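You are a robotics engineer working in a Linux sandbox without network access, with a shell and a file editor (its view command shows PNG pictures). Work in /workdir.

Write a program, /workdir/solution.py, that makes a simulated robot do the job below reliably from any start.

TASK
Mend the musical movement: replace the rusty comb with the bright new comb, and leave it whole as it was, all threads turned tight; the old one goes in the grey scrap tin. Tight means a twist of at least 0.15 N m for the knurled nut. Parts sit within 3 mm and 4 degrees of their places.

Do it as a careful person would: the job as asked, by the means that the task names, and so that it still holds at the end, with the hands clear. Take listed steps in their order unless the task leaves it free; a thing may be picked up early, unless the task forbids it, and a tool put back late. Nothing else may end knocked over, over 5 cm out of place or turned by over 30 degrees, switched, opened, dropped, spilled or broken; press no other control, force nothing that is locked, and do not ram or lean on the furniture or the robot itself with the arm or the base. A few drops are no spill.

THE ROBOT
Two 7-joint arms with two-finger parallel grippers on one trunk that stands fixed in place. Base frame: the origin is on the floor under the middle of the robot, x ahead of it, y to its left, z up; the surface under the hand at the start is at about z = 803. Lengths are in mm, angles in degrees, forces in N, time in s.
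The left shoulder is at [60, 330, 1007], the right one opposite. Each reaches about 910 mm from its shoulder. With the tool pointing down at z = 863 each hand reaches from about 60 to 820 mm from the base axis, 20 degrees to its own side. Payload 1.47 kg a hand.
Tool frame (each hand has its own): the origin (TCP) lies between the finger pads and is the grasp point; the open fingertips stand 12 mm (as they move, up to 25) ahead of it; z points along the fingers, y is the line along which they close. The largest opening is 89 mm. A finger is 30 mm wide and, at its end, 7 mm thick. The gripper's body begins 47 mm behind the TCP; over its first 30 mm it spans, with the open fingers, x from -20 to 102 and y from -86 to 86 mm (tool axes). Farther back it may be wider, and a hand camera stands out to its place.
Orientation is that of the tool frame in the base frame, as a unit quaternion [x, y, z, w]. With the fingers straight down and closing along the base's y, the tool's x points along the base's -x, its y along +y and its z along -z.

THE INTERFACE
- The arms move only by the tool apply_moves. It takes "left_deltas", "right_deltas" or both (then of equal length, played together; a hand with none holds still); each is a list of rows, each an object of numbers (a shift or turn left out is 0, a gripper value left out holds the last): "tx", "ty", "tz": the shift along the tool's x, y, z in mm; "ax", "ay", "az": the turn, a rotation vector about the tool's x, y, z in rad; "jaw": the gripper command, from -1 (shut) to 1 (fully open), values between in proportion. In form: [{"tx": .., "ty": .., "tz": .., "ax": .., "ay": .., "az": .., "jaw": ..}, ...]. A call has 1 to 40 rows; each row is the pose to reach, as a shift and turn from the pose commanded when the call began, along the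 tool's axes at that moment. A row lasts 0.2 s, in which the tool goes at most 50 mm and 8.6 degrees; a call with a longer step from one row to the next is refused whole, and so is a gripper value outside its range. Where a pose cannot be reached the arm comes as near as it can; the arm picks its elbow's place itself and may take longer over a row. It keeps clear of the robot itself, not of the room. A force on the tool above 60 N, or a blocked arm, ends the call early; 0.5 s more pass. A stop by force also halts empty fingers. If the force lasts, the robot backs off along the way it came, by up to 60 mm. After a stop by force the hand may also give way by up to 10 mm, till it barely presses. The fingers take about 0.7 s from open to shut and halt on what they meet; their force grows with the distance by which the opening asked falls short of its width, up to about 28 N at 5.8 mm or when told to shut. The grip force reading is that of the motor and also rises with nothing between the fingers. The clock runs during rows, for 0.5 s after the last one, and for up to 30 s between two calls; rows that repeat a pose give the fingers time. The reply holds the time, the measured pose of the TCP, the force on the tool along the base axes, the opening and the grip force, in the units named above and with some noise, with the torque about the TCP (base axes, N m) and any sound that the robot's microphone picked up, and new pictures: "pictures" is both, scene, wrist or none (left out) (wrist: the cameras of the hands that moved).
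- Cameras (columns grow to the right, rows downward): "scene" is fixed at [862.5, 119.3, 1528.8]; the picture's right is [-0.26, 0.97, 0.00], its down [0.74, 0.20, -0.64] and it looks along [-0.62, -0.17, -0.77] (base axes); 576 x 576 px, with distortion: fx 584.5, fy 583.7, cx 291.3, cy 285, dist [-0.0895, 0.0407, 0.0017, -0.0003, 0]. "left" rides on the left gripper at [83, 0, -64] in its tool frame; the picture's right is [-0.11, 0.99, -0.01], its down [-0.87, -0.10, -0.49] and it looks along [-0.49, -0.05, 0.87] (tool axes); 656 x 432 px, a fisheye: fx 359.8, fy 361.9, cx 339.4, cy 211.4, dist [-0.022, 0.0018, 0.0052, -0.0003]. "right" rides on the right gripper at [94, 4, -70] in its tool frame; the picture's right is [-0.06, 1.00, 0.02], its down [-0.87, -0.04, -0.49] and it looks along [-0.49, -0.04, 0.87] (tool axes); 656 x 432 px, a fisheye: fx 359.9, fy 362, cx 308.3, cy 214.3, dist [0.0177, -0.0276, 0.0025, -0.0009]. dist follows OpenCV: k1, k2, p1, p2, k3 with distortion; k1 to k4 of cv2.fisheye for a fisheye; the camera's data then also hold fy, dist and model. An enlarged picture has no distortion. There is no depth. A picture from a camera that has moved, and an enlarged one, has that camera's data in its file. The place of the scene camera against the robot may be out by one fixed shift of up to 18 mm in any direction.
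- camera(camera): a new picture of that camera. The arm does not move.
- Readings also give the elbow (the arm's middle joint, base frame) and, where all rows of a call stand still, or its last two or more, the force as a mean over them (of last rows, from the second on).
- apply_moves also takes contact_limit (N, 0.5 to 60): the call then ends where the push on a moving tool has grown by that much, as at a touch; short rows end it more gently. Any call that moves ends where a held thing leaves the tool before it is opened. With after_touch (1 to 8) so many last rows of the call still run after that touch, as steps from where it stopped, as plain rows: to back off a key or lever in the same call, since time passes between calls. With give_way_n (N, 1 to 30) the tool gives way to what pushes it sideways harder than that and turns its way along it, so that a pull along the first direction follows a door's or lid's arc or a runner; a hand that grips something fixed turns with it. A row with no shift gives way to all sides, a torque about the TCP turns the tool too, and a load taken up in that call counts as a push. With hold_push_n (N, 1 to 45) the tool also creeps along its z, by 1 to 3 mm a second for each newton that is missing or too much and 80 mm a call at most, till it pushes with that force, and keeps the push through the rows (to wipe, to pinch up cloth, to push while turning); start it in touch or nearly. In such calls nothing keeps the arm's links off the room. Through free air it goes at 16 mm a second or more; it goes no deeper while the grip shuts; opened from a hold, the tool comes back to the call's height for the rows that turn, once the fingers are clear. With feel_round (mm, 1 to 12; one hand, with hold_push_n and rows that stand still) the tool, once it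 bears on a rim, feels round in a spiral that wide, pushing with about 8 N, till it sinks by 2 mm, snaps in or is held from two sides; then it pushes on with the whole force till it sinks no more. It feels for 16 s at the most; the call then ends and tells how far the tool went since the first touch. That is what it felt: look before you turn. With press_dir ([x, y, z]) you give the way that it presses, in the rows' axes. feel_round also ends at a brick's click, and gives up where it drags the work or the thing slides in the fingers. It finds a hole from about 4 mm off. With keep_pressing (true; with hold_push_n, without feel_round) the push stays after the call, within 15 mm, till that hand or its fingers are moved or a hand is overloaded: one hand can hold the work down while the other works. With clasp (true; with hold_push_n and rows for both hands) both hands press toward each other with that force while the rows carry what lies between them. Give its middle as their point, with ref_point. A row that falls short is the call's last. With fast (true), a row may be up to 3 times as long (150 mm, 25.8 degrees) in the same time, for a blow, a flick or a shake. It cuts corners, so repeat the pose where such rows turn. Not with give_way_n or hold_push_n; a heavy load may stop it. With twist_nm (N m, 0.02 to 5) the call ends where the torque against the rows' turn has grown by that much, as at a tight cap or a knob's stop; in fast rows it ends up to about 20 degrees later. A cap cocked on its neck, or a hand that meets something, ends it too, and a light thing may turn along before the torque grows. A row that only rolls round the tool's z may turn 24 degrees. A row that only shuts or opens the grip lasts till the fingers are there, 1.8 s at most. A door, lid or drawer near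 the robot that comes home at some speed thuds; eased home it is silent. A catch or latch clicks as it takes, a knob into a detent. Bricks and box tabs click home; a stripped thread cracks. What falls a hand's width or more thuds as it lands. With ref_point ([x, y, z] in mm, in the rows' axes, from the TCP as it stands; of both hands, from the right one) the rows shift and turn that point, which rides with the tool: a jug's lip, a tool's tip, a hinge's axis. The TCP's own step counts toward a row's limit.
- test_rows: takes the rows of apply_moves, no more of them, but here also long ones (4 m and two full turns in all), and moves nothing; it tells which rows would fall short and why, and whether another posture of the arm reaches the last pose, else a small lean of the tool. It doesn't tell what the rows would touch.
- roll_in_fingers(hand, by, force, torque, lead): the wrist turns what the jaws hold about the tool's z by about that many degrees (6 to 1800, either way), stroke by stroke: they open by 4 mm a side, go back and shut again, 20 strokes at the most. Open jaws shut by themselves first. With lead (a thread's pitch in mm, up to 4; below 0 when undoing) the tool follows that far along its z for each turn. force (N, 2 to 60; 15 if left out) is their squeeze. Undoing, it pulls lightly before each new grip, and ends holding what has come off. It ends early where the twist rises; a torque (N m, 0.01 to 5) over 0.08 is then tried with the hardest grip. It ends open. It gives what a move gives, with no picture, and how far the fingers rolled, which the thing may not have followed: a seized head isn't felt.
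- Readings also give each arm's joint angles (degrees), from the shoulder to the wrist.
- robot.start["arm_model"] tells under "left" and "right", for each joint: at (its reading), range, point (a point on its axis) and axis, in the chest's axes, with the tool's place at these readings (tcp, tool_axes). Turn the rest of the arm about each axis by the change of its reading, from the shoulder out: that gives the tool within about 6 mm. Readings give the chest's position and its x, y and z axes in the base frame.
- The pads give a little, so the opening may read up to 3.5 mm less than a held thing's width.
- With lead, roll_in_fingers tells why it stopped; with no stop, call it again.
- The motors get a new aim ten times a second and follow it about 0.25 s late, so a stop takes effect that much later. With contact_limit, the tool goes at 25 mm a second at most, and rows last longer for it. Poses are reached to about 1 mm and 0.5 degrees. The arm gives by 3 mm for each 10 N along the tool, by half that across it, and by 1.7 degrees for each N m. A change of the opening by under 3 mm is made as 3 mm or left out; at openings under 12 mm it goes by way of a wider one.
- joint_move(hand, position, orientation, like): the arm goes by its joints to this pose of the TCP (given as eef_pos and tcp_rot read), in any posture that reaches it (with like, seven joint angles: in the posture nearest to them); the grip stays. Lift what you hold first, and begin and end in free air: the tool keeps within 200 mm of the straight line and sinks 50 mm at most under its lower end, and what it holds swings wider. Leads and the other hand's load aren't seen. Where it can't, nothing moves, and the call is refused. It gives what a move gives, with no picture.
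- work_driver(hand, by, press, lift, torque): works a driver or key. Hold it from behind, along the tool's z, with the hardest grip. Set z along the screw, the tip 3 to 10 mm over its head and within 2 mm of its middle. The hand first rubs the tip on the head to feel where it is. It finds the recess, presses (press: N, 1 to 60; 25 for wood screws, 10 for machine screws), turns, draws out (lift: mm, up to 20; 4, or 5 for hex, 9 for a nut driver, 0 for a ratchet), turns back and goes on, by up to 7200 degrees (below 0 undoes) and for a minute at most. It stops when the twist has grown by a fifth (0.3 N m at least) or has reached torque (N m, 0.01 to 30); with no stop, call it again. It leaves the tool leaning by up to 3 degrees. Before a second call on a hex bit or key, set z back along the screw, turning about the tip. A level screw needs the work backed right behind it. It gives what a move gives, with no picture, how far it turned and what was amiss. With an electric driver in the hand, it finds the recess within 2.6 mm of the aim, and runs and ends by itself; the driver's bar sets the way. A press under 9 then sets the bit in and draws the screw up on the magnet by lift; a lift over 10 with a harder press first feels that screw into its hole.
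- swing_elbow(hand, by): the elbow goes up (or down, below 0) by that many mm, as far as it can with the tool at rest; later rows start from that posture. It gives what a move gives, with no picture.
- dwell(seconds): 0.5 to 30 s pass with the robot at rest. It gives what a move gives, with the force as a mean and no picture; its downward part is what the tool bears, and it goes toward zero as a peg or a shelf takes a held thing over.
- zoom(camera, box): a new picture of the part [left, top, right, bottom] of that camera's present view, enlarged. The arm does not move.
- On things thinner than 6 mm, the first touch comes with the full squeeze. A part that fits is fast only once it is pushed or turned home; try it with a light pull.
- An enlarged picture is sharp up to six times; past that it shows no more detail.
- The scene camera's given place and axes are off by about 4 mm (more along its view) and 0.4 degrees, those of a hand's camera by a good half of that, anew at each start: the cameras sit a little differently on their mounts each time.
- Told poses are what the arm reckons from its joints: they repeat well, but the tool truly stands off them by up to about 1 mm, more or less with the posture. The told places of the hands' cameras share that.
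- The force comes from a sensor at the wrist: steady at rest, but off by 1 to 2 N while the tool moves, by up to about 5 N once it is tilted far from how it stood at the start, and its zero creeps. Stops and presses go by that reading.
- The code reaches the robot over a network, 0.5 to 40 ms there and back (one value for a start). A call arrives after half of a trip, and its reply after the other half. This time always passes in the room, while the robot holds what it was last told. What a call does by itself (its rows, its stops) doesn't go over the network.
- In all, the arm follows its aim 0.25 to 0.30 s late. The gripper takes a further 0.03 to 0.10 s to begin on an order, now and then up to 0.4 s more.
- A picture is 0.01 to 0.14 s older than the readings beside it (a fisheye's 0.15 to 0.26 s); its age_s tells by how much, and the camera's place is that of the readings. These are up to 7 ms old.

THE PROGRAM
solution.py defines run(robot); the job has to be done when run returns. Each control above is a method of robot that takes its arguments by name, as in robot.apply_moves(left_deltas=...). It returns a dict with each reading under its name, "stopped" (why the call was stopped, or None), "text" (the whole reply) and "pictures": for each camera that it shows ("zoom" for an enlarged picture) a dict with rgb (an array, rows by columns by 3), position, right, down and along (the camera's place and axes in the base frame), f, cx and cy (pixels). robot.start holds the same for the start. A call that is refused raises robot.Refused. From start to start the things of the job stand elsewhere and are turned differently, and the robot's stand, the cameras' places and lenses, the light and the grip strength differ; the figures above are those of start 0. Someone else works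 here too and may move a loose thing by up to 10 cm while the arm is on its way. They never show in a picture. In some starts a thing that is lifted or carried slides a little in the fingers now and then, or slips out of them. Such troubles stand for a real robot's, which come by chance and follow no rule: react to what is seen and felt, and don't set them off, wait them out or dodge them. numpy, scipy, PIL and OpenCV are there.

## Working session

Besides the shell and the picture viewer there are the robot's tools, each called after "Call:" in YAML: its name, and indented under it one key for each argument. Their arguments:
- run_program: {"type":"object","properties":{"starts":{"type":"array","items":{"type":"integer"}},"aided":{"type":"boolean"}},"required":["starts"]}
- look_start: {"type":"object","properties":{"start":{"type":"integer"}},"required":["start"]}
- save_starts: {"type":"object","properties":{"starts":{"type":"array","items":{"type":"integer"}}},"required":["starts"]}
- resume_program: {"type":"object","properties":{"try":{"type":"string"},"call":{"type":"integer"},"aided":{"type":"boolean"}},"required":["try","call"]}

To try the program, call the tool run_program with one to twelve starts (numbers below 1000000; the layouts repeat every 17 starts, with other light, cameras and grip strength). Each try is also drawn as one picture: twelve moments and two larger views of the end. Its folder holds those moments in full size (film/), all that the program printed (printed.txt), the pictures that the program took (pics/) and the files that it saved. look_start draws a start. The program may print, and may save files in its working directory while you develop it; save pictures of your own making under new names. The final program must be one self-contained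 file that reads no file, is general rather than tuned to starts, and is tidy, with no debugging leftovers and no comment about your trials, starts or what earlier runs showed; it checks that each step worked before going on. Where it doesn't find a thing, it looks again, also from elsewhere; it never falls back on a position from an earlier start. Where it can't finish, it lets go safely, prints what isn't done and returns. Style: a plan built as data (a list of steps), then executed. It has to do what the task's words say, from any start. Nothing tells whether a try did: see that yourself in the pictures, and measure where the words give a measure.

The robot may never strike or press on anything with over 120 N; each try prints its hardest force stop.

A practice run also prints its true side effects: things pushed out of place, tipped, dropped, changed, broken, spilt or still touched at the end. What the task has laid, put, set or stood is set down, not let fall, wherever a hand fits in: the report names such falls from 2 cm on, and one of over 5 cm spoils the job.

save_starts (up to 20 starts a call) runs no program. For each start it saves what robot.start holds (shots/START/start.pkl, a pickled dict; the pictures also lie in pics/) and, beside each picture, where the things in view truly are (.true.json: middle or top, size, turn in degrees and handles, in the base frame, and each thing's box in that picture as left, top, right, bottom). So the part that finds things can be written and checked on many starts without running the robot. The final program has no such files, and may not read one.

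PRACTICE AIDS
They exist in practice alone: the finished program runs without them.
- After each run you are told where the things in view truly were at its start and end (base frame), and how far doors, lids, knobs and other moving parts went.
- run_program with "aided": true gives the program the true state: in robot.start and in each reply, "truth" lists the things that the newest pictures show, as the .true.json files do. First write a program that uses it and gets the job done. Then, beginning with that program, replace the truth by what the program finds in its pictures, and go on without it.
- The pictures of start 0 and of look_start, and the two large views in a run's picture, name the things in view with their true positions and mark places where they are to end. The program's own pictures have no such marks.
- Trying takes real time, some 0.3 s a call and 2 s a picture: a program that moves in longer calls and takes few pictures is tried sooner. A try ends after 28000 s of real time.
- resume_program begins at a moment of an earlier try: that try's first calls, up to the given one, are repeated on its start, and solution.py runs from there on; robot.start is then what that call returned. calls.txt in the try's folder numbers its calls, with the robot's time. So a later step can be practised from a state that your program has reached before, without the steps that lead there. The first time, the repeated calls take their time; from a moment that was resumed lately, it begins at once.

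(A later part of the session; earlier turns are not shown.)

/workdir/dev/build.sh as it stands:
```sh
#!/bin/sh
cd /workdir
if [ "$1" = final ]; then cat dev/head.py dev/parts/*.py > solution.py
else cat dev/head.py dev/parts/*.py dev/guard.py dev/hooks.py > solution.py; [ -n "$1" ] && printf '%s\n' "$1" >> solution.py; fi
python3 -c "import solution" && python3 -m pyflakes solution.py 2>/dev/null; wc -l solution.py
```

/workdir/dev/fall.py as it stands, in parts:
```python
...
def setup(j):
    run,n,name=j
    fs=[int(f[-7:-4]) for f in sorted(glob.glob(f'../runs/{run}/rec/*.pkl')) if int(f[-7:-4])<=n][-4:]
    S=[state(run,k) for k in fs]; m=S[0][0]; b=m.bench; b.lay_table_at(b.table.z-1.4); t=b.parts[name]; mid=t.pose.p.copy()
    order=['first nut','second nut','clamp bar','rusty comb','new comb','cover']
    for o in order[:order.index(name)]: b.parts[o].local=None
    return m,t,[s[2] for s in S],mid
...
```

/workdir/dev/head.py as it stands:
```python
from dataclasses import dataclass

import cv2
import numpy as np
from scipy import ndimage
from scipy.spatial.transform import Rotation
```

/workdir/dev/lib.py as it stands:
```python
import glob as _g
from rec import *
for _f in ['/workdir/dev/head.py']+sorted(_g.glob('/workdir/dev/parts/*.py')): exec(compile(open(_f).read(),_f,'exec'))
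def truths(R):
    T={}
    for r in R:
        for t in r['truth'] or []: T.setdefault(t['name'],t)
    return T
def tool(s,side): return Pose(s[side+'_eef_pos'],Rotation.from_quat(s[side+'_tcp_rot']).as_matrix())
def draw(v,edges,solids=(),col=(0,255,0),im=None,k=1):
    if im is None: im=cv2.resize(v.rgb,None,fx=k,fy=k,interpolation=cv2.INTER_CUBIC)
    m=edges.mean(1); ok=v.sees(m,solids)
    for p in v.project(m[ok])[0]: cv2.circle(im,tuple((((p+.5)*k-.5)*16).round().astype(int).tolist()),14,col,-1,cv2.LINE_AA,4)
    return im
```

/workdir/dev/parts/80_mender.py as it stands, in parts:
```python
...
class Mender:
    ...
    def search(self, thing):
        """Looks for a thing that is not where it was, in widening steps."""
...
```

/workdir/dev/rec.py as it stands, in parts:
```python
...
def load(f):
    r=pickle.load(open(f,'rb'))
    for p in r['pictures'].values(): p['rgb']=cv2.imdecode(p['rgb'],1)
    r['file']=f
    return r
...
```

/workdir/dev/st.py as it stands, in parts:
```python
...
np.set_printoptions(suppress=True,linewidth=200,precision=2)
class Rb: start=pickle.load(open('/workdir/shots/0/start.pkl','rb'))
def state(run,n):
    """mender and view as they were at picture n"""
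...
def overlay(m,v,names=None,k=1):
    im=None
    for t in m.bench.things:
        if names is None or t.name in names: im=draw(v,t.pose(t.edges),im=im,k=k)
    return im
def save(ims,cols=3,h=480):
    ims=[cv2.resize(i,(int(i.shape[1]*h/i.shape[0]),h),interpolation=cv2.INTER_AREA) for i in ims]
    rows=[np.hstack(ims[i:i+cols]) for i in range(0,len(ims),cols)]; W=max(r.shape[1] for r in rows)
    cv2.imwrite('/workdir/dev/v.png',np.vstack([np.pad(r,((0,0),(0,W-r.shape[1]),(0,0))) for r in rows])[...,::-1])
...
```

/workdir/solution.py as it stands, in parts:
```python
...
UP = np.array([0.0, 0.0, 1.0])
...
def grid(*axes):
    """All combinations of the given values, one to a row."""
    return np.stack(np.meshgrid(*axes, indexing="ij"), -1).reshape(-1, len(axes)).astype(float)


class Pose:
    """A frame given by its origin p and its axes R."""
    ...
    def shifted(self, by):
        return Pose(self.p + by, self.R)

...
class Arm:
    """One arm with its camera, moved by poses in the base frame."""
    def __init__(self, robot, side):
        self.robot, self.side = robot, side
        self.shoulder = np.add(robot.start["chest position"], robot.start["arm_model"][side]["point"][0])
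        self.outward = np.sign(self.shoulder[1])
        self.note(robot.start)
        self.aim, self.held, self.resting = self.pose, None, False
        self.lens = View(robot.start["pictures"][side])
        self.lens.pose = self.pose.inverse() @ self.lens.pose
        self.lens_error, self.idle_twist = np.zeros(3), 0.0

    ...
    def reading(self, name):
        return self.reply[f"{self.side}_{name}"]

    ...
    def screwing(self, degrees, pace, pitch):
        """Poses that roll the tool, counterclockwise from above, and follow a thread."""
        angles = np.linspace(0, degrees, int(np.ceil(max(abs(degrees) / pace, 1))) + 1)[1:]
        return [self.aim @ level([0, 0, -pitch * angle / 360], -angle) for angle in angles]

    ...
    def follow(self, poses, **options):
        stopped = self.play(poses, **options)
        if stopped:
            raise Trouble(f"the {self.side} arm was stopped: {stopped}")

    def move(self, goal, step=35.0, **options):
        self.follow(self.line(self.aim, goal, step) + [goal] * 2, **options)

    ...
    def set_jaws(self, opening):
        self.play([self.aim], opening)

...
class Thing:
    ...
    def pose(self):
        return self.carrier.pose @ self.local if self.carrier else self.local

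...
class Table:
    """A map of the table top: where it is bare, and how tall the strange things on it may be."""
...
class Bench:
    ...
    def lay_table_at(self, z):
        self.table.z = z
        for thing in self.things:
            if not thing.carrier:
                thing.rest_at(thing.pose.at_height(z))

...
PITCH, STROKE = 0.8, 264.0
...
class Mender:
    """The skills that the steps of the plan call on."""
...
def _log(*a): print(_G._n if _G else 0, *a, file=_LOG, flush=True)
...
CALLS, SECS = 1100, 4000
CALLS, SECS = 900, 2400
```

```bash
cd /workdir/dev; cat > undo.py <<'E'
import glob,re,sys
for f in sorted(glob.glob('../runs/02[01]*/moves.txt')+glob.glob('../runs/018*/moves.txt')):
    L=open(f).read().split('\n'); o=[]
    for i,l in enumerate(L):
        if l.startswith('# undo'):
            for j in range(i+1,min(i+40,len(L)-3)):
                if 'rows 8 {}' in L[j] and 'rows 3 {}' in L[j-1] and 'rows 3 {}' in L[j+1]:
                    g=lambda k,n:eval(re.search(n+r' (\[.*?\])',L[k])[1])
                    o.append(' '.join(f"Fz{g(k,'F')[2]:4.1f} Fl{(g(k,'F')[0]**2+g(k,'F')[1]**2)**.5:3.1f} M{g(k,'M')[2]:5.2f}" for k in (j-1,j,j+2))); break
    print(f[8:20],' | '.join(o))
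E
python3 undo.py
```

```text
018_start119 Fz 5.4 Fl2.2 M 0.02 Fz 5.0 Fl0.8 M-0.01 Fz 2.3 Fl4.5 M-0.01 | Fz 5.9 Fl3.0 M 0.08 Fz 4.7 Fl1.2 M-0.01 Fz 1.2 Fl3.8 M-0.02
018_start125 Fz 5.6 Fl2.2 M 0.01 Fz 4.5 Fl0.5 M-0.01 Fz 0.8 Fl3.6 M 0.00 | Fz 4.6 Fl2.2 M 0.02 Fz 4.0 Fl0.9 M 0.01 Fz 0.1 Fl2.6 M 0.01
018_start126 Fz 4.9 Fl1.9 M 0.01 Fz 3.9 Fl4.0 M-0.02 Fz 0.4 Fl2.9 M 0.00 | Fz 4.7 Fl1.2 M 0.00 Fz 3.6 Fl1.9 M-0.01 Fz 1.7 Fl4.1 M-0.02
018_start128 Fz 5.1 Fl3.2 M-0.01 Fz 4.7 Fl0.8 M-0.03 Fz 0.8 Fl3.0 M-0.03 | Fz 4.1 Fl0.8 M 0.00 Fz 4.1 Fl2.1 M-0.03 Fz 1.4 Fl3.0 M-0.03
018_start129 Fz 4.7 Fl2.5 M-0.02 Fz 4.0 Fl0.8 M-0.02 Fz 0.7 Fl2.5 M-0.02 | Fz 4.6 Fl2.3 M 0.01 Fz 4.3 Fl2.4 M-0.01 Fz 0.3 Fl2.6 M-0.01
018_start130 Fz 5.1 Fl3.3 M 0.01 Fz 4.0 Fl0.4 M-0.02 Fz 1.1 Fl2.0 M 0.02 | Fz 3.2 Fl2.0 M 0.00 Fz 2.9 Fl1.8 M-0.03 Fz 0.3 Fl3.2 M-0.02
018_start131 Fz 3.1 Fl1.6 M-0.01 Fz 4.5 Fl2.3 M-0.03 Fz 0.1 Fl2.5 M-0.02 | Fz 5.0 Fl2.8 M-0.01 Fz 4.1 Fl0.3 M-0.01 Fz 1.4 Fl2.1 M 0.01
018_start133 Fz 5.2 Fl2.4 M-0.01 Fz 5.4 Fl2.5 M-0.03 Fz 0.6 Fl0.3 M 0.01 | Fz 4.6 Fl2.3 M-0.01 Fz 3.0 Fl2.3 M-0.03 Fz 0.0 Fl2.1 M 0.01
018_start134 Fz 5.2 Fl3.5 M 0.00 Fz 5.4 Fl2.1 M 0.00 Fz 0.7 Fl0.4 M-0.01 | Fz 4.2 Fl0.8 M 0.05 Fz 5.3 Fl2.1 M 0.00 Fz 0.9 Fl2.3 M-0.01
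018_start137 Fz 4.6 Fl2.7 M 0.00 Fz 3.7 Fl1.6 M 0.00 Fz 0.0 Fl2.8 M 0.04 | Fz 4.9 Fl1.8 M-0.04 Fz 4.0 Fl1.5 M 0.00 Fz-0.2 Fl3.1 M 0.01
018_start141 Fz 5.1 Fl2.0 M 0.01 Fz 3.9 Fl1.3 M-0.01 Fz 1.4 Fl3.9 M 0.00 | Fz 6.0 Fl3.5 M 0.06 Fz 3.5 Fl1.2 M-0.02 Fz 1.4 Fl3.4 M-0.02
018_start144 Fz 4.4 Fl2.5 M 0.00 Fz 4.7 Fl2.6 M-0.01 Fz 0.1 Fl0.4 M-0.03 | Fz 4.0 Fl1.3 M-0.01 Fz 4.2 Fl2.2 M-0.02 Fz-0.1 Fl0.6 M 0.02
020_start154 Fz 4.4 Fl2.5 M-0.01 Fz 4.7 Fl2.1 M-0.01 Fz 1.0 Fl2.7 M-0.01 | Fz 3.6 Fl2.3 M-0.04 Fz 3.8 Fl1.0 M-0.02 Fz 0.6 Fl1.1 M 0.01
020_start155 Fz 5.5 Fl2.9 M-0.02 Fz 3.7 Fl1.4 M-0.01 Fz 2.2 Fl6.0 M-0.02 | Fz 5.0 Fl2.2 M-0.02 Fz 5.3 Fl1.1 M-0.02 Fz 1.6 Fl3.7 M 0.00
020_start156 Fz 5.2 Fl2.8 M 0.02 Fz 4.0 Fl0.3 M 0.00 Fz 0.4 Fl1.8 M 0.01 | Fz 4.5 Fl2.4 M 0.01 Fz 3.4 Fl0.9 M 0.01 Fz 0.1 Fl2.6 M-0.01
020_start157 Fz 7.3 Fl4.1 M 0.03 Fz 6.7 Fl3.6 M-0.02 Fz 2.5 Fl0.2 M-0.02 | Fz 4.7 Fl2.4 M 0.00 Fz 3.9 Fl0.5 M-0.02 Fz-0.3 Fl2.5 M-0.01
020_start159 Fz 5.5 Fl2.3 M 0.00 Fz 3.9 Fl2.2 M-0.02 Fz 1.9 Fl5.3 M-0.02 | Fz 4.6 Fl3.2 M 0.01 Fz 3.4 Fl1.0 M-0.02 Fz 1.7 Fl7.0 M-0.02
020_start160 Fz 3.7 Fl3.2 M 0.01 Fz 3.2 Fl1.4 M-0.01 Fz 1.5 Fl4.3 M-0.01 | Fz 4.3 Fl2.1 M 0.00 Fz 3.7 Fl2.2 M-0.02 Fz-0.6 Fl2.3 M 0.02
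020_start161 Fz 4.6 Fl2.5 M 0.03 Fz 3.8 Fl2.1 M 0.00 Fz 0.5 Fl3.4 M 0.00 | Fz 4.8 Fl5.9 M 0.01 Fz 3.0 Fl1.7 M 0.00 Fz 0.7 Fl5.1 M 0.01
020_start163 Fz 4.6 Fl2.7 M-0.02 Fz 4.1 Fl0.8 M-0.02 Fz 0.4 Fl2.6 M-0.01 | Fz 4.8 Fl2.6 M 0.00 Fz 3.9 Fl1.7 M-0.02 Fz 1.5 Fl3.2 M-0.02
020_start165 Fz 2.9 Fl1.6 M 0.00 Fz 3.3 Fl0.3 M-0.02 Fz-0.1 Fl2.7 M 0.00 | Fz 3.5 Fl1.0 M 0.02 Fz 3.3 Fl1.2 M 0.00 Fz 0.3 Fl0.4 M 0.01
020_start166 Fz 4.3 Fl1.6 M 0.01 Fz 4.1 Fl1.3 M-0.02 Fz 0.1 Fl0.9 M 0.00 | Fz 2.9 Fl1.7 M-0.02 Fz 2.3 Fl1.9 M-0.03 Fz-0.2 Fl1.9 M 0.00
020_start167 Fz 5.4 Fl2.5 M 0.02 Fz 5.1 Fl2.2 M 0.00 Fz-0.5 Fl2.9 M 0.00 | Fz 3.7 Fl0.9 M 0.02 Fz 3.1 Fl2.1 M-0.01 Fz-0.5 Fl3.2 M 0.00
020_start169 Fz 4.5 Fl2.3 M 0.00 Fz 3.2 Fl1.2 M-0.02 Fz 0.2 Fl2.2 M-0.02 | Fz 4.0 Fl1.5 M 0.01 Fz 4.0 Fl1.8 M-0.02 Fz-0.1 Fl0.3 M-0.02
021_start170 Fz 5.7 Fl3.0 M 0.05 Fz 4.3 Fl0.8 M-0.01 Fz 0.6 Fl2.4 M 0.03 | Fz 4.5 Fl0.8 M-0.02 Fz 4.4 Fl0.4 M-0.01 Fz-0.4 Fl2.6 M 0.00
021_start171 Fz 4.5 Fl2.8 M-0.01 Fz 4.1 Fl2.5 M-0.01 Fz 0.0 Fl2.0 M 0.01 | Fz 6.0 Fl3.0 M 0.01 Fz 4.9 Fl2.3 M-0.02 Fz 0.5 Fl2.6 M-0.03
021_start172 Fz 4.8 Fl2.6 M-0.02 Fz 4.8 Fl2.5 M 0.00 Fz-0.1 Fl2.2 M 0.02 | Fz 4.9 Fl1.5 M-0.01 Fz 4.6 Fl2.4 M-0.01 Fz 0.2 Fl0.2 M-0.01
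021_start173 Fz 7.1 Fl3.8 M 0.07 Fz 5.6 Fl2.5 M-0.01 Fz 0.8 Fl0.6 M 0.01 | Fz 5.2 Fl2.5 M 0.03 Fz 5.6 Fl2.4 M-0.01 Fz 0.1 Fl2.6 M-0.02
021_start174 Fz 5.4 Fl2.9 M 0.03 Fz 5.1 Fl1.8 M-0.02 Fz-0.1 Fl1.2 M 0.01 | Fz 2.7 Fl2.4 M-0.01 Fz 4.5 Fl3.4 M-0.02 Fz-1.1 Fl4.0 M-0.01
021_start175 Fz 3.2 Fl1.7 M 0.00 Fz 4.8 Fl3.1 M-0.02 Fz-0.3 Fl2.3 M-0.02 | Fz 4.4 Fl2.2 M 0.02 Fz 5.4 Fl6.1 M-0.02 Fz 0.0 Fl1.6 M-0.01
021_start176 Fz 5.4 Fl2.9 M-0.02 Fz 4.8 Fl2.2 M-0.02 Fz-0.3 Fl3.1 M-0.02 | Fz 3.2 Fl1.8 M 0.01 Fz 2.6 Fl0.8 M-0.03 Fz 1.4 Fl2.9 M-0.03
021_start177 Fz 4.9 Fl2.4 M-0.01 Fz 3.9 Fl1.0 M-0.04 Fz 0.5 Fl0.4 M-0.01 | Fz 3.8 Fl1.9 M-0.03 Fz 5.1 Fl1.6 M-0.04 Fz 0.2 Fl3.2 M-0.04
021_start178 
021_start179 Fz 5.3 Fl2.3 M 0.00 Fz 5.0 Fl0.9 M-0.02 Fz 0.7 Fl1.0 M-0.01 | Fz 5.4 Fl2.9 M-0.03 Fz 8.1 Fl5.3 M-0.26 Fz 1.0 Fl1.2 M-0.31
021_start180 Fz 3.8 Fl1.5 M 0.00 Fz 5.0 Fl2.9 M-0.01 Fz 0.4 Fl3.0 M-0.01 | Fz 3.3 Fl2.3 M 0.01 Fz 4.7 Fl3.3 M-0.01 Fz 0.2 Fl1.7 M 0.03
021_start181 Fz 4.9 Fl2.8 M 0.00 Fz 4.7 Fl2.2 M-0.01 Fz-0.1 Fl3.1 M-0.01 | Fz 4.6 Fl2.5 M-0.01 Fz 4.5 Fl2.6 M-0.02 Fz-0.1 Fl3.4 M-0.01
6-- nut: pitch 0.8, ~5 turns, 6.5 mm free lead-in; grip reads 22.1-22.8; bar 15.2; comb back 20.7; knob 18.4; capture +-1.5 mm
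7:- own rolling rows (az .418, tz .053) work, 3x faster than roll_in_fingers; torque ~0.2 Nm 25 deg past the seat
8-- runs/011_start{106,107,109,110,112,114..118}: 8 survey views + movement/tin zoom (aided). dev/rec.py loads recs; dev/lib.py execs head+parts
9-- parts/30_camera.py (View, fit_edges, match_edges) written+tested. finger calibration repeats 0.2 mm (camera errors up to 8 mm!). data.py = calibrated datasets
10-- dims (s=1): plate +-75.8x42.6 z25.3; base +-92.9x58.7 z20; cover wire +-79.5x46.5 z23.5/82; studs +-26.6,y-23.7; nut r11.3 hole 2.6 top 71.5; comb +-41.65x10.35 h11.3 hole r3 teeth +-40.5 to y30.5 z3.5
--
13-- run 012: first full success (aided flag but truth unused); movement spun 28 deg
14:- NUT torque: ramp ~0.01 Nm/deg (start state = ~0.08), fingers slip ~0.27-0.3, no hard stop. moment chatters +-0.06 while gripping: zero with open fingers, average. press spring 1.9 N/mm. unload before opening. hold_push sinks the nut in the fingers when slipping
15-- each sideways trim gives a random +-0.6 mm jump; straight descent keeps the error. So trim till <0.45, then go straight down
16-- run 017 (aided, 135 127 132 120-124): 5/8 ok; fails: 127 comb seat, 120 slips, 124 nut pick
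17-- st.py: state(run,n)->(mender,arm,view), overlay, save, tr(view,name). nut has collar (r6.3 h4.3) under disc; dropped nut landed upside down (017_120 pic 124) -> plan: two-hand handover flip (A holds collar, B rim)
--
```

```bash
cd /workdir/runs; grep -h 'twist' 021*/log.txt | awk '{printf "%s ", substr($3,1,5)}'; echo; echo == 173; grep -A22 'STEP fit the new' 021_start173/log.txt | cut -c1-180; awk '/# fit the new/{f=1} f' 021_start173/moves.txt | head -16 | cut -c1-250; echo == 176; grep -A16 'STEP set the second' 021_start176/log.txt | cut -c1-180
```

```text
0.212 0.22 0.229 0.242 0.2 0.16 0.2 0.187 0.167 0.22 0.187 0.180 0.235 0.23 0.217 0.215 0.217 0.212 
== 173
202 STEP fit the new comb t 389.8 real 592 cpu 49
208   see new comb True 0.88 (364.5 -74.7 799.4 y50.6 t0.0) hue 0.05  ERR -0.4 -0.7 0.4 y-0 T0
213 TROUBLE the left arm was stopped: the arm fell short
215 TROUBLE the left arm was stopped: the arm fell short
221   see new comb True 0.88 (364.4 -74.7 799.4 y50.6 t0.0) hue 0.05  ERR -0.3 -0.8 0.4 y-0 T0
223 TROUBLE the fingers met something on their way to the new comb
223 STEP let go t 423.5 real 614 cpu 50
225 END t 429.4 real 617 cpu 50
# fit the new comb
203 right t 391.1 real 593 rows 3 {} p [313.6, -203.2, 992.8] F [0.5, -0.3, -0.1] M [0.05, 0.02, 0.05] open 31.5 J [20.8, -69.7, 5.0, 170.4, 8.7, 49.6, -7.8]  
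204 right t 393.9 real 594 rows 11 {} p [299.6, -420.0, 1153.6] F [0.3, -0.3, -0.1] M [0.05, 0.03, 0.01] open 31.5 J [28.9, -46.8, -25.1, 118.4, -18.7, 105.2, -73.3]  
206 left t 397.5 real 596 rows 1 {} p [527.6, 59.9, 1009.8] F [0.6, -0.1, -0.2] M [0.03, 0.09, 0.01] open 31.5 J [33.1, 12.2, -3.5, 94.8, 0.8, 72.9, -0.6]  
207 left t 402.1 real 599 rows 20 {} p [365.2, -73.4, 847.2] F [0.3, -0.1, -0.4] M [0.02, 0.05, 0.01] open 31.5 J [42.4, 15.8, 11.0, 118.3, -4.1, 46.2, -73.6]  
209 left t 403.4 real 600 rows 3 {} p [364.9, -74.2, 847.4] F [0.3, -0.1, -0.3] M [0.02, 0.04, 0.01] open 31.5 J [42.5, 15.9, 11.0, 118.2, -4.1, 46.3, -73.4]  
210 left t 405.9 real 602 rows 10 {'contact_limit': 4} p [365.1, -75.8, 831.2] F [0.1, 0.4, 3.5] M [0.04, 0.0, 0.03] open 32.1 J [42.6, 17.7, 10.9, 118.8, -4.9, 43.7, -72.8]  
211 left t 406.9 real 603 rows 2 {} p [365.6, -76.2, 830.8] F [0.4, -0.2, 6.4] M [-0.02, -0.09, 0.02] open 32.1 J [42.6, 17.6, 10.9, 119.1, -5.0, 43.0, -72.7]  
212 left t 407.8 real 604 rows 2 {} p [364.8, -75.5, 830.9] F [0.3, -0.9, 7.9] M [-0.05, -0.12, 0.02] open 32.1 J [42.6, 17.3, 10.9, 119.5, -5.1, 42.7, -72.7]  
213 left t 408.8 real 605 rows 2 {} p [364.7, -75.4, 830.8] F [0.8, -1.3, 10.5] M [-0.04, -0.19, 0.01] open 32.4 J [42.7, 17.1, 10.9, 119.8, -5.2, 42.3, -72.6]  
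214 left t 410.4 real 606 rows 1 {} p [364.6, -75.2, 830.9] F [0.3, 0.0, -0.1] M [0.01, 0.05, 0.01] open 34.8 J [42.7, 17.0, 10.9, 120.0, -5.3, 42.2, -72.5]  
215 left t 412.4 real 607 rows 7 {} p [362.9, -71.8, 839.3] F [0.4, 0.0, -0.6] M [0.01, 0.07, 0.01] open 34.8 J [42.2, 16.1, 11.3, 119.5, -4.4, 44.5, -73.3]  
216 left t 413.1 real 608 rows 1 {} p [362.9, -71.8, 839.3] F [0.3, 0.1, -0.3] M [0.0, 0.04, 0.01] open 34.8 J [42.2, 16.0, 11.3, 119.5, -4.4, 44.5, -73.3]  
217 left t 415.1 real 609 rows 7 {} p [362.5, -71.6, 847.4] F [0.4, -0.1, -0.2] M [0.02, 0.06, 0.01] open 34.8 J [42.0, 15.1, 11.4, 119.3, -4.1, 45.6, -73.5]  
218 right t 416.4 real 609 rows 1 {} p [299.6, -420.0, 1153.5] F [0.1, -0.4, 0.0] M [0.06, -0.01, 0.01] open 34.5 J [28.9, -46.9, -25.1, 118.4, -18.7, 105.1, -73.3]  
219 left t 417.1 real 610 rows 1 {} p [363.2, -71.9, 847.6] F [0.2, -0.2, -0.3] M [0.04, 0.04, 0.01] open 31.5 J [42.0, 15.4, 11.4, 118.9, -4.0, 46.1, -73.7]  
== 176
169 STEP set the second nut aside t 341.3 real 609 cpu 55
170 TROUBLE the second nut slipped out of the fingers
176   see second nut False 0.00 0.00 (541.8 24.2 797.1 y155.9 t0.0) hue -0.19  ERR -40.2 33.9 0.1 y81 T180
178   see second nut True 0.65 (565.3 -24.1 797.1 y155.9 t0.0) hue -0.98  ERR 0.8 -0.8 0.1 y81 T180
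181   see second nut False  (565.3 -24.1 797.1 y155.9 t0.0) hue 0.40  ERR 0.7 -0.9 0.1 y81 T180
186   see second nut True 0.75 (566.3 -23.0 797.1 y155.9 t0.0) hue -1.03  ERR 1.1 -0.6 0.1 y81 T180
192   see second nut False  (566.3 -23.0 797.1 y155.9 t0.0) hue 0.19  ERR 1.1 0.5 0.1 y81 T180
197   see second nut True 0.75 (565.8 -22.9 797.1 y155.9 t0.0) hue -1.03  ERR 0.8 -0.3 0.1 y81 T180
203   see second nut False  (565.8 -22.9 797.1 y155.9 t0.0) hue 0.64  ERR 0.7 0.5 0.1 y81 T180
208   see second nut True 0.76 (565.8 -23.1 797.1 y155.9 t0.0) hue -1.03  ERR 0.7 -0.5 0.1 y81 T180
214   see second nut False  (565.8 -23.1 797.1 y155.9 t0.0) hue 0.72  ERR 0.8 0.3 0.1 y81 T180
219   see second nut True 0.76 (565.9 -22.8 797.1 y155.9 t0.0) hue -1.00  ERR 0.9 -0.3 0.1 y81 T180
225   see second nut False  (565.9 -22.8 797.1 y155.9 t0.0) hue 0.50  ERR 0.8 0.5 0.1 y81 T180
230   see second nut True 0.76 (566.0 -23.2 797.1 y155.9 t0.0) hue -1.02  ERR 0.7 -0.7 0.1 y81 T180
230 TROUBLE the second nut is not seen under the fingers
239   see second nut False  (566.0 -23.2 797.1 y155.9 t0.0) hue 0.25  ERR 1.0 0.2 0.1 y81 T180
244   see second nut True 0.76 (565.5 -22.8 797.1 y155.9 t0.0) hue -1.02  ERR 0.5 -0.0 0.1 y81 T180
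```

```bash
cd /workdir/dev; cat > t_a.py <<'E'
from st import *
ims=[]
for run,n in (('021_start173',208),('021_start176',181),('021_start178',34),('021_start178',37),('021_start179',103),('021_start179',122)):
    m,a,v=state(run,n); ims.append(overlay(m,v))
save(ims,3,420)
E
python3 t_a.py; ls ../runs/021_start173/ ../runs/021_start173/film; grep -A1 -E '^(107|108|109|110|111) ' ../runs/021_start179/calls.txt | cut -c1-300 | head
```

```text
../runs/021_start173/:
calls.txt
film
film.png
log.txt
moves.txt
pics
printed.txt
rec
solution.py
table.pkl

../runs/021_start173/film:
00_0s.png
01_20s.png
02_67s.png
03_98s.png
04_119s.png
05_140s.png
06_183s.png
07_217s.png
08_261s.png
09_306s.png
10_385s.png
11_429s.png
107 229.2 s apply_moves
108 231.3 s apply_moves
109 232.4 s apply_moves
110 234.9 s apply_moves
111 235.9 s apply_moves
112 237.0 s apply_moves
```

View /workdir/dev/v.png

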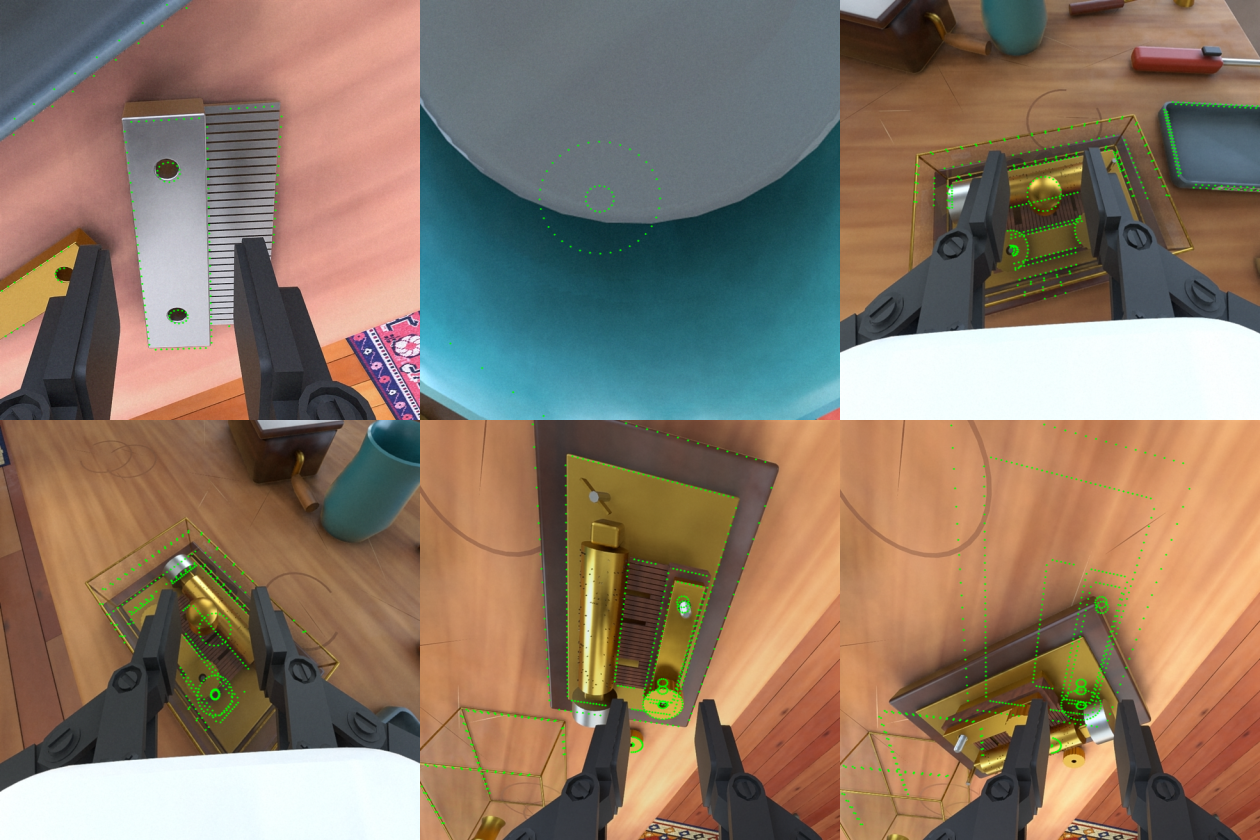

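View /workdir/runs/021_start173/film.png

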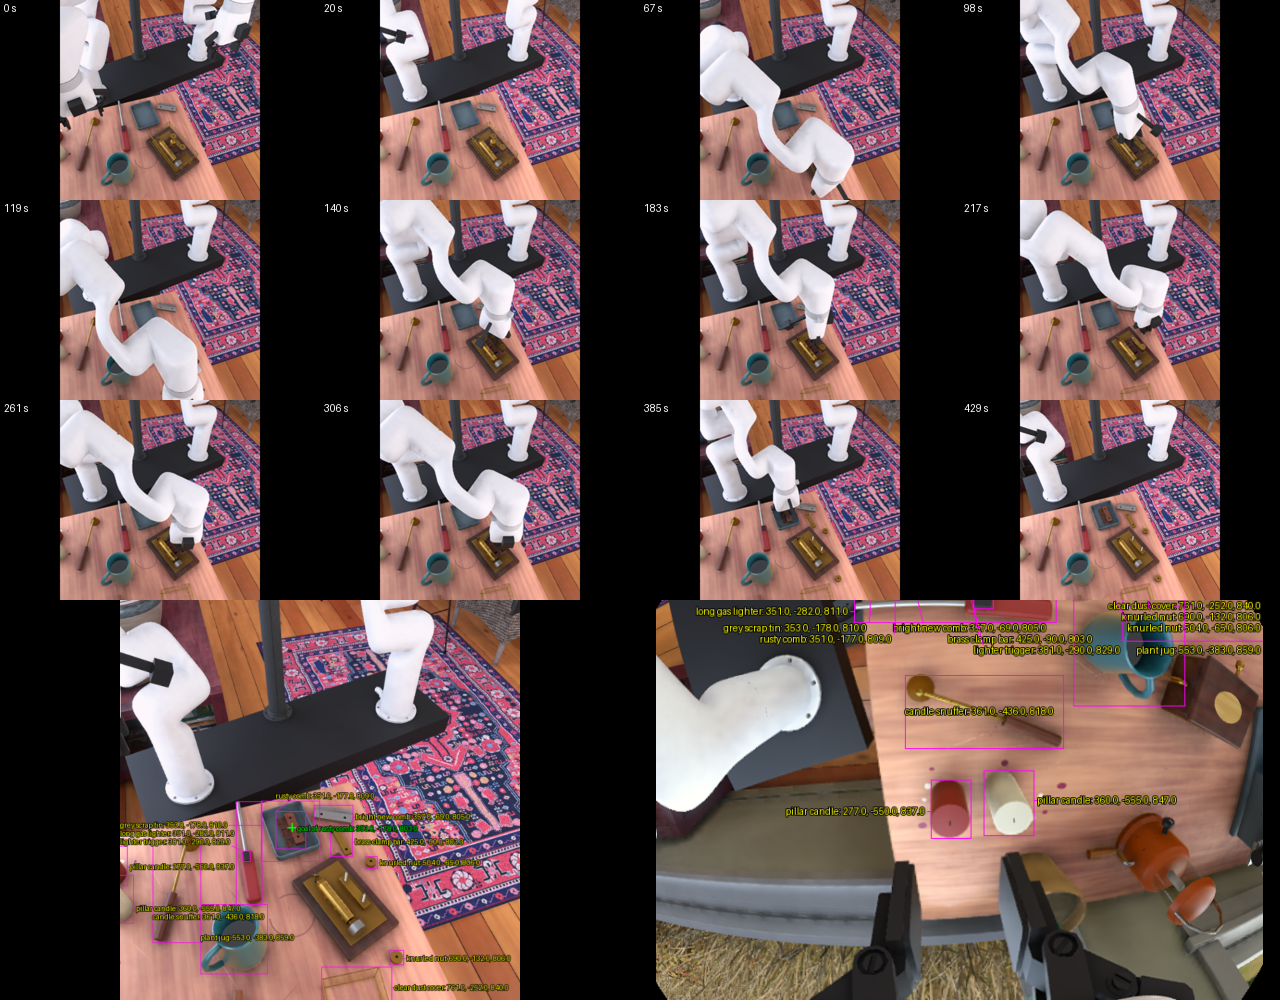

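```bash
cd /workdir; cp solution.py dev/last_full.py; cat dev/head.py dev/parts/*.py > solution.py; cat >> solution.py <<'E'

def run(robot):
    a=Arm(robot,'left')
    def T():
        t=robot.camera(camera='left')['truth']
        print([(x['name'][-5:],x.get('centre'),x.get('yaw'),x.get('tilt')) for x in t if 'nut' in x['name'][-4:] or 'movement' in x['name']])
    def P(s): print(s,a.pose.p,a.reading('contact_force'),a.reading('moment'),a.opening,a.reading('grip_force'))
    P('open'); a.set_jaws(0); P('shut'); a.move(a.aim.shifted(-UP*3)); P('press'); T()
    for k in range(20):
        a.follow(a.screwing(3,3,PITCH)); P(k)
        if k%5==4: T()
E
```

```text
(no output)
```

Call:
resume_program:
  try: "021_start179"
  call: 105
  aided: true

```text
start 179: the program crashed; ended at 227 s after 0 calls; force stops 0; side effects: the hand isn't clear of rusty comb; picture: runs/022_start179/film.png
truly, at the start (base frame, mm): bright new comb middle [327.0, 55.0, 808.0], turned 160.0 degrees; brass clamp bar middle [553.0, 13.0, 855.0], turned -174.0 degrees; clear dust cover middle [556.0, -10.0, 864.0], turned -174.0 degrees; knurled nut middle [579.0, 16.0, 865.0], turned -174.0 degrees; knurled nut middle [527.0, 10.0, 866.0], turned -14.0 degrees; rusty comb middle [554.0, 3.0, 846.0], turned -174.0 degrees; scrap tin top [347.0, -52.0, 806.0], turned 179.0 degrees; lighter trigger middle [382.0, -181.0, 832.0], slid to -0.0 (shut 0.0, open 3.0); long gas lighter middle [351.0, -182.0, 814.0], turned -178.0 degrees; grey scrap tin middle [347.0, -52.0, 812.0], turned 179.0 degrees; plant jug middle [551.0, -213.0, 862.0], turned -105.0 degrees; candle snuffer middle [369.0, -257.0, 820.0], turned 177.0 degrees; pillar candle middle [365.0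, -353.0, 849.0], turned -158.0 degrees; musical movement middle [556.0, -10.0, 836.0], turned -174.0 degrees; music box crank middle [606.0, -288.0, 826.0], turned to -0.0 degrees (shut 0.0, open 360.0); pillar candle middle [336.0, -447.0, 835.0], turned 158.0 degrees
truly, at the end (base frame, mm): bright new comb middle [327.0, 55.0, 808.0], turned 160.0 degrees; brass clamp bar middle [553.0, 13.0, 855.0], turned -174.0 degrees; clear dust cover middle [769.0, -86.0, 842.0], turned -174.0 degrees; knurled nut middle [579.0, 16.0, 865.0], turned -174.0 degrees; knurled nut middle [685.0, 18.0, 808.0], turned -50.0 degrees; rusty comb middle [554.0, 4.0, 846.0], turned -174.0 degrees; scrap tin top [347.0, -52.0, 806.0], turned 179.0 degrees; musical movement middle [555.0, -10.0, 836.0], turned -174.0 degrees; plant jug middle [551.0, -213.0, 862.0], turned -105.0 degrees; grey scrap tin middle [347.0, -52.0, 812.0], turned 179.0 degrees; long gas lighter middle [351.0, -182.0, 814.0], turned -178.0 degrees; lighter trigger middle [382.0, -181.0, 832.0], slid to -0.0 (shut 0.0, open 3.0); music box crank middle [606.0, -288.0, 826.0], turned to -0.0 degrees (shut 0.0, open 360.0); pillar candle middle [365.0, -353.0, 849.0], turned -158.0 degrees; pillar candle middle [336.0, -447.0, 835.0], turned 158.0 degrees; music box lid middle [724.0, -276.0, 879.0], turned to -0.0 degrees (shut 0.0, open 100.0)
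truly, parts that move: lighter trigger slides from 0 (shut) to 3 (open) mm: -0 at the start, -0 to -0 on the way, -0 at the end; music box crank turns from 0 (shut) to 360 (open) degrees: -0 at the start, -0 to -0 on the way, -0 at the end; music box lid turns from 0 (shut) to 100 (open) degrees: -0 at the start, -0 to -0 on the way, -0 at the end; typewriter 0 key slides from 0 (shut) to 11 (open) mm: -0 at the start, -0 to -0 on the way, -0 at the end; typewriter P key slides from 0 (shut) to 11 (open) mm: -0 at the start, -0 to -0 on the way, -0 at the end; typewriter O key slides from 0 (shut) to 11 (open) mm: -0 at the start, -0 to -0 on the way, -0 at the end; typewriter stop key slides from 0 (shut) to 11 (open) mm: -0 at the start, -0 to -0 on the way, -0 at the end; typewriter L key slides from 0 (shut) to 11 (open) mm: -0 at the start, -0 to -0 on the way, -0 at the end
Traceback (most recent call last):
  File "solution.py", line 1544, in run
    a=Arm(robot,'left')
  File "solution.py", line 357, in __init__
    self.lens = View(robot.start["pictures"][side])
                     ~~~~~~~~~~~~~~~~~~~~~~~^^^^^^
KeyError: 'left'
```

```bash
cd /workdir/dev; cat > resume.py <<'E'
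"""resume.py RUN CALL 'step title' [extra.py]: dev build that goes on from a recorded state"""
import sys,glob,pickle,base64,zlib,subprocess,re
from lib import load
import numpy as np
run,call,title=sys.argv[1],int(sys.argv[2]),sys.argv[3]
ns=[int(f[-7:-4]) for f in sorted(glob.glob(f'../runs/{run}/rec/*.pkl'))]
n=max(k for k in ns if k<=call+1) if len(sys.argv)<6 else int(sys.argv[5])
s=pickle.load(open(f'../runs/{run}/rec/{n:03d}.pkl','rb'))['state']
lens={m[1]:np.array(m[2].split(),float) for m in re.finditer(r'lens (\w+) \[(.*?)\]',open(f'../runs/{run}/log.txt').read())}
am=pickle.load(open('/workdir/shots/0/start.pkl','rb'))['arm_model']
blob=base64.b64encode(zlib.compress(pickle.dumps((s,lens,am,pickle.load(open(f'../runs/{run}/table.pkl','rb')))))).decode()
dz=-1.4 if int(run[:3])<=20 else 0
extra=open(sys.argv[4]).read() if len(sys.argv)>4 and sys.argv[4]!='-' else ''
subprocess.run(['sh','build.sh','CALLS, SECS = 700, 2400'])
open('../solution.py','a').write(f'''
import base64 as _b64, zlib as _z
_S,_LENS,_AM,_TAB=_pickle.loads(_z.decompress(_b64.b64decode("{blob}")))
_minit=Mender.__init__
def _mi(m,robot):
    st=dict(robot.start); st['arm_model']=_AM; st['pictures']={{c:robot._r.camera(camera=c)['pictures'][c] for c in ('left','right')}}
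    if 'left_eef_pos' not in st: st.update({{k:v for k,v in robot._r.dwell(seconds=0.5).items() if k!='pictures'}})
    robot.start=st; robot._last=st; _minit(m,robot); b=m.bench
    by={{t.name:t for t in (b.movement,b.tin,*b.parts.values())}}; by.update({{a.side:a for a in m.arms}})
    for a in m.arms: a.lens_error=_LENS[a.side]; a.resting=bool(np.linalg.norm(a.pose.p[:2]-[300,420*a.outward])<10); _log('  lens',a.side,a.lens_error)
    for k,(p,R,sc,c) in _S['things'].items():
        t=by[k]; t.local=Pose(p,R); t.scale=sc; t.carrier=by.get(c)
        if c in('left','right'): t.carrier.held=t; t.carrier.span=t.width
    t=Table.__new__(Table); t.z=_S['z']
    t.points=grid(*[t.CORNER[k]+t.CELL*np.arange(t.CELLS[k]) for k in (0,1)],[t.z]).reshape(*t.CELLS,3)
    for k,v in _TAB.items(): setattr(t,k,v if k=='bare' else v.astype(float))
    b.table=t; _pickle.dump(_TAB,open('table.pkl','wb'))
    if {dz}: b.lay_table_at(t.z+{dz})
Mender.__init__=_mi
PLAN=[('recover',Mender.recover)]+PLAN[[p[0] for p in PLAN].index({title!r}):]
'''+extra)
E
cat > x_179.py <<'E'
def probe(m):
    a=m.arms[0]; robot=a.robot
    def T():
        t=robot.camera(camera='left')['truth']
        print([(x['name'][-5:],x.get('centre'),x.get('yaw'),x.get('tilt')) for x in t if 'nut' in x['name'][-4:] or 'movement' in x['name']])
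    def P(s): print(s,a.pose.p,a.reading('contact_force'),a.reading('moment'),a.opening,a.reading('grip_force'))
    P('open'); a.set_jaws(0); P('shut'); a.move(a.aim.shifted(-UP*3)); P('press'); T()
    for k in range(16):
        a.follow(a.screwing(3,3,PITCH)); P(k)
        if k%4==3: T()
PLAN=[('probe',probe)]
E
python3 resume.py 021_start179 105 'undo the second nut' x_179.py
```

```text
1625 solution.py
```

Call:
resume_program:
  try: "021_start179"
  call: 105
  aided: true

```text
start 179: the program ran to its end; ended at 241 s after 25 calls; force stops 0; side effects: movement nut0 is still touched; movement nut0 was turned back after it was tightened; picture: runs/023_start179/film.png
truly, at the start (base frame, mm): bright new comb middle [327.0, 55.0, 808.0], turned 160.0 degrees; brass clamp bar middle [553.0, 13.0, 855.0], turned -174.0 degrees; clear dust cover middle [556.0, -10.0, 864.0], turned -174.0 degrees; knurled nut middle [579.0, 16.0, 865.0], turned -174.0 degrees; knurled nut middle [527.0, 10.0, 866.0], turned -14.0 degrees; rusty comb middle [554.0, 3.0, 846.0], turned -174.0 degrees; scrap tin top [347.0, -52.0, 806.0], turned 179.0 degrees; lighter trigger middle [382.0, -181.0, 832.0], slid to -0.0 (shut 0.0, open 3.0); long gas lighter middle [351.0, -182.0, 814.0], turned -178.0 degrees; grey scrap tin middle [347.0, -52.0, 812.0], turned 179.0 degrees; plant jug middle [551.0, -213.0, 862.0], turned -105.0 degrees; candle snuffer middle [369.0, -257.0, 820.0], turned 177.0 degrees; pillar candle middle [365.0, -353.0, 849.0], turned -158.0 degrees; musical movement middle [556.0, -10.0, 836.0], turned -174.0 degrees; music box crank middle [606.0, -288.0, 826.0], turned to -0.0 degrees (shut 0.0, open 360.0); pillar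 candle middle [336.0, -447.0, 835.0], turned 158.0 degrees
truly, at the end (base frame, mm): bright new comb middle [327.0, 55.0, 808.0], turned 160.0 degrees; brass clamp bar middle [553.0, 13.0, 855.0], turned -174.0 degrees; clear dust cover middle [769.0, -86.0, 842.0], turned -174.0 degrees; knurled nut middle [579.0, 16.0, 865.0], turned -127.0 degrees; knurled nut middle [685.0, 18.0, 808.0], turned -50.0 degrees; rusty comb middle [554.0, 4.0, 846.0], turned -174.0 degrees; scrap tin top [347.0, -52.0, 806.0], turned 179.0 degrees; musical movement middle [555.0, -10.0, 836.0], turned -174.0 degrees; plant jug middle [551.0, -213.0, 862.0], turned -105.0 degrees; grey scrap tin middle [347.0, -52.0, 812.0], turned 179.0 degrees; long gas lighter middle [351.0, -182.0, 814.0], turned -178.0 degrees; lighter trigger middle [382.0, -181.0, 832.0], slid to -0.0 (shut 0.0, open 3.0); music box crank middle [606.0, -288.0, 826.0], turned to -0.0 degrees (shut 0.0, open 360.0); pillar candle middle [365.0, -353.0, 849.0], turned -158.0 degrees; pillar candle middle [336.0, -447.0, 835.0], turned 158.0 degrees; music box lid middle [724.0, -276.0, 879.0], turned to -0.0 degrees (shut 0.0, open 100.0)
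truly, parts that move: lighter trigger slides from 0 (shut) to 3 (open) mm: -0 at the start, -0 to -0 on the way, -0 at the end; music box crank turns from 0 (shut) to 360 (open) degrees: -0 at the start, -0 to -0 on the way, -0 at the end; music box lid turns from 0 (shut) to 100 (open) degrees: -0 at the start, -0 to -0 on the way, -0 at the end
open [578.4  16.2 887. ] [0.2, -0.2, -0.1] [0.03, 0.04, -0.01] 34.6 0.0
shut [578.3  16.1 887. ] [-0.9, 0.9, 1.0] [-0.02, 0.06, -0.01] 22.0 28.0
press [578.3  16.1 887. ] [-2.7, 2.1, 5.7] [0.16, 0.18, 0.0] 22.0 28.0
[('d nut', [579.0, 16.0, 865.0], -174.0, 0), ('ement', [555.0, -10.0, 836.0], -174.0, 0)]
0 [578.3  16.1 887. ] [-3.2, 2.4, 5.8] [0.1, 0.12, -0.08] 22.0 27.8
1 [578.3  16.1 887. ] [-1.1, -0.5, 3.7] [0.2, 0.15, -0.08] 22.0 27.9
2 [578.3  16.1 887. ] [-1.2, 0.3, 3.8] [0.19, 0.13, -0.08] 22.0 27.7
3 [578.3  16.1 887. ] [-1.8, 1.8, 4.3] [0.01, 0.08, -0.05] 22.0 28.3
[('d nut', [579.0, 16.0, 865.0], -162.0, 0), ('d nut', [685.0, 18.0, 808.0], -50.0, 0), ('ement', [555.0, -10.0, 836.0], -174.0, 0)]
4 [578.4  16.1 887. ] [-1.4, 0.7, 4.0] [0.05, 0.15, -0.04] 22.0 27.3
5 [578.4  16.1 887. ] [-2.0, 0.7, 4.0] [0.05, 0.1, -0.05] 22.0 27.9
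6 [578.4  16.1 887. ] [-1.4, 0.9, 3.8] [0.03, 0.14, -0.04] 22.0 27.8
7 [578.4  16.1 887. ] [-1.6, 1.1, 4.1] [0.06, 0.1, -0.04] 22.0 28.0
[('d nut', [579.0, 16.0, 865.0], -150.0, 0), ('d nut', [685.0, 18.0, 808.0], -50.0, 0), ('ement', [555.0, -10.0, 836.0], -174.0, 0)]
8 [578.3  16.1 887. ] [-1.6, 0.9, 4.2] [0.04, 0.09, -0.03] 22.0 27.6
9 [578.3  16.1 887. ] [-1.4, 1.0, 4.1] [0.01, 0.1, -0.03] 22.0 27.5
10 [578.3  16.1 887. ] [-1.9, 0.7, 4.4] [0.05, 0.06, -0.04] 22.0 27.8
11 [578.3  16.1 887. ] [-1.7, 0.7, 4.5] [0.04, 0.11, -0.03] 22.0 28.3
[('d nut', [579.0, 16.0, 865.0], -138.0, 0), ('d nut', [685.0, 18.0, 808.0], -50.0, 0), ('ement', [555.0, -10.0, 836.0], -174.0, 0)]
12 [578.4  16.1 887. ] [-2.1, 1.3, 4.3] [0.05, -0.06, -0.02] 22.0 27.8
13 [578.4  16.1 887. ] [-1.7, 1.3, 4.3] [0.07, 0.09, -0.03] 22.0 27.6
14 [578.4  16.1 887. ] [-1.9, 0.7, 4.3] [0.06, 0.1, -0.02] 22.0 27.9
15 [578.4  16.1 887. ] [-2.1, 0.5, 4.3] [0.05, 0.08, -0.02] 22.0 27.8
[('d nut', [579.0, 16.0, 865.0], -127.0, 0), ('d nut', [685.0, 18.0, 808.0], -50.0, 0), ('ement', [555.0, -10.0, 836.0], -174.0, 0)]
The movement is mended.
```

```bash
cd /workdir/dev; cat > x_179.py <<'E'
def probe(m):
    a=m.arms[0]; robot=a.robot
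    def T():
        t=robot.camera(camera='left')['truth']
        print([(x['name'][-5:],x.get('centre'),x.get('yaw'),x.get('tilt')) for x in t if 'nut' in x['name'][-4:] or 'movement' in x['name'] or 'bar' in x['name']])
    def P(s): print(s,a.pose.p,a.reading('contact_force'),a.reading('moment'),a.opening,a.reading('grip_force'))
    P('now'); T(); a.set_jaws(31); P('open'); T(); a.set_jaws(0); P('shut'); a.move(a.aim.shifted(-UP*3)); P('press'); T()
    for k in range(8):
        a.follow(a.screwing(3,3,PITCH)); P(k)
        if k%4==3: T()
PLAN=[('probe',probe)]
E
python3 resume.py 021_start179 109 'undo the second nut' x_179.py
```

```text
1625 solution.py
```

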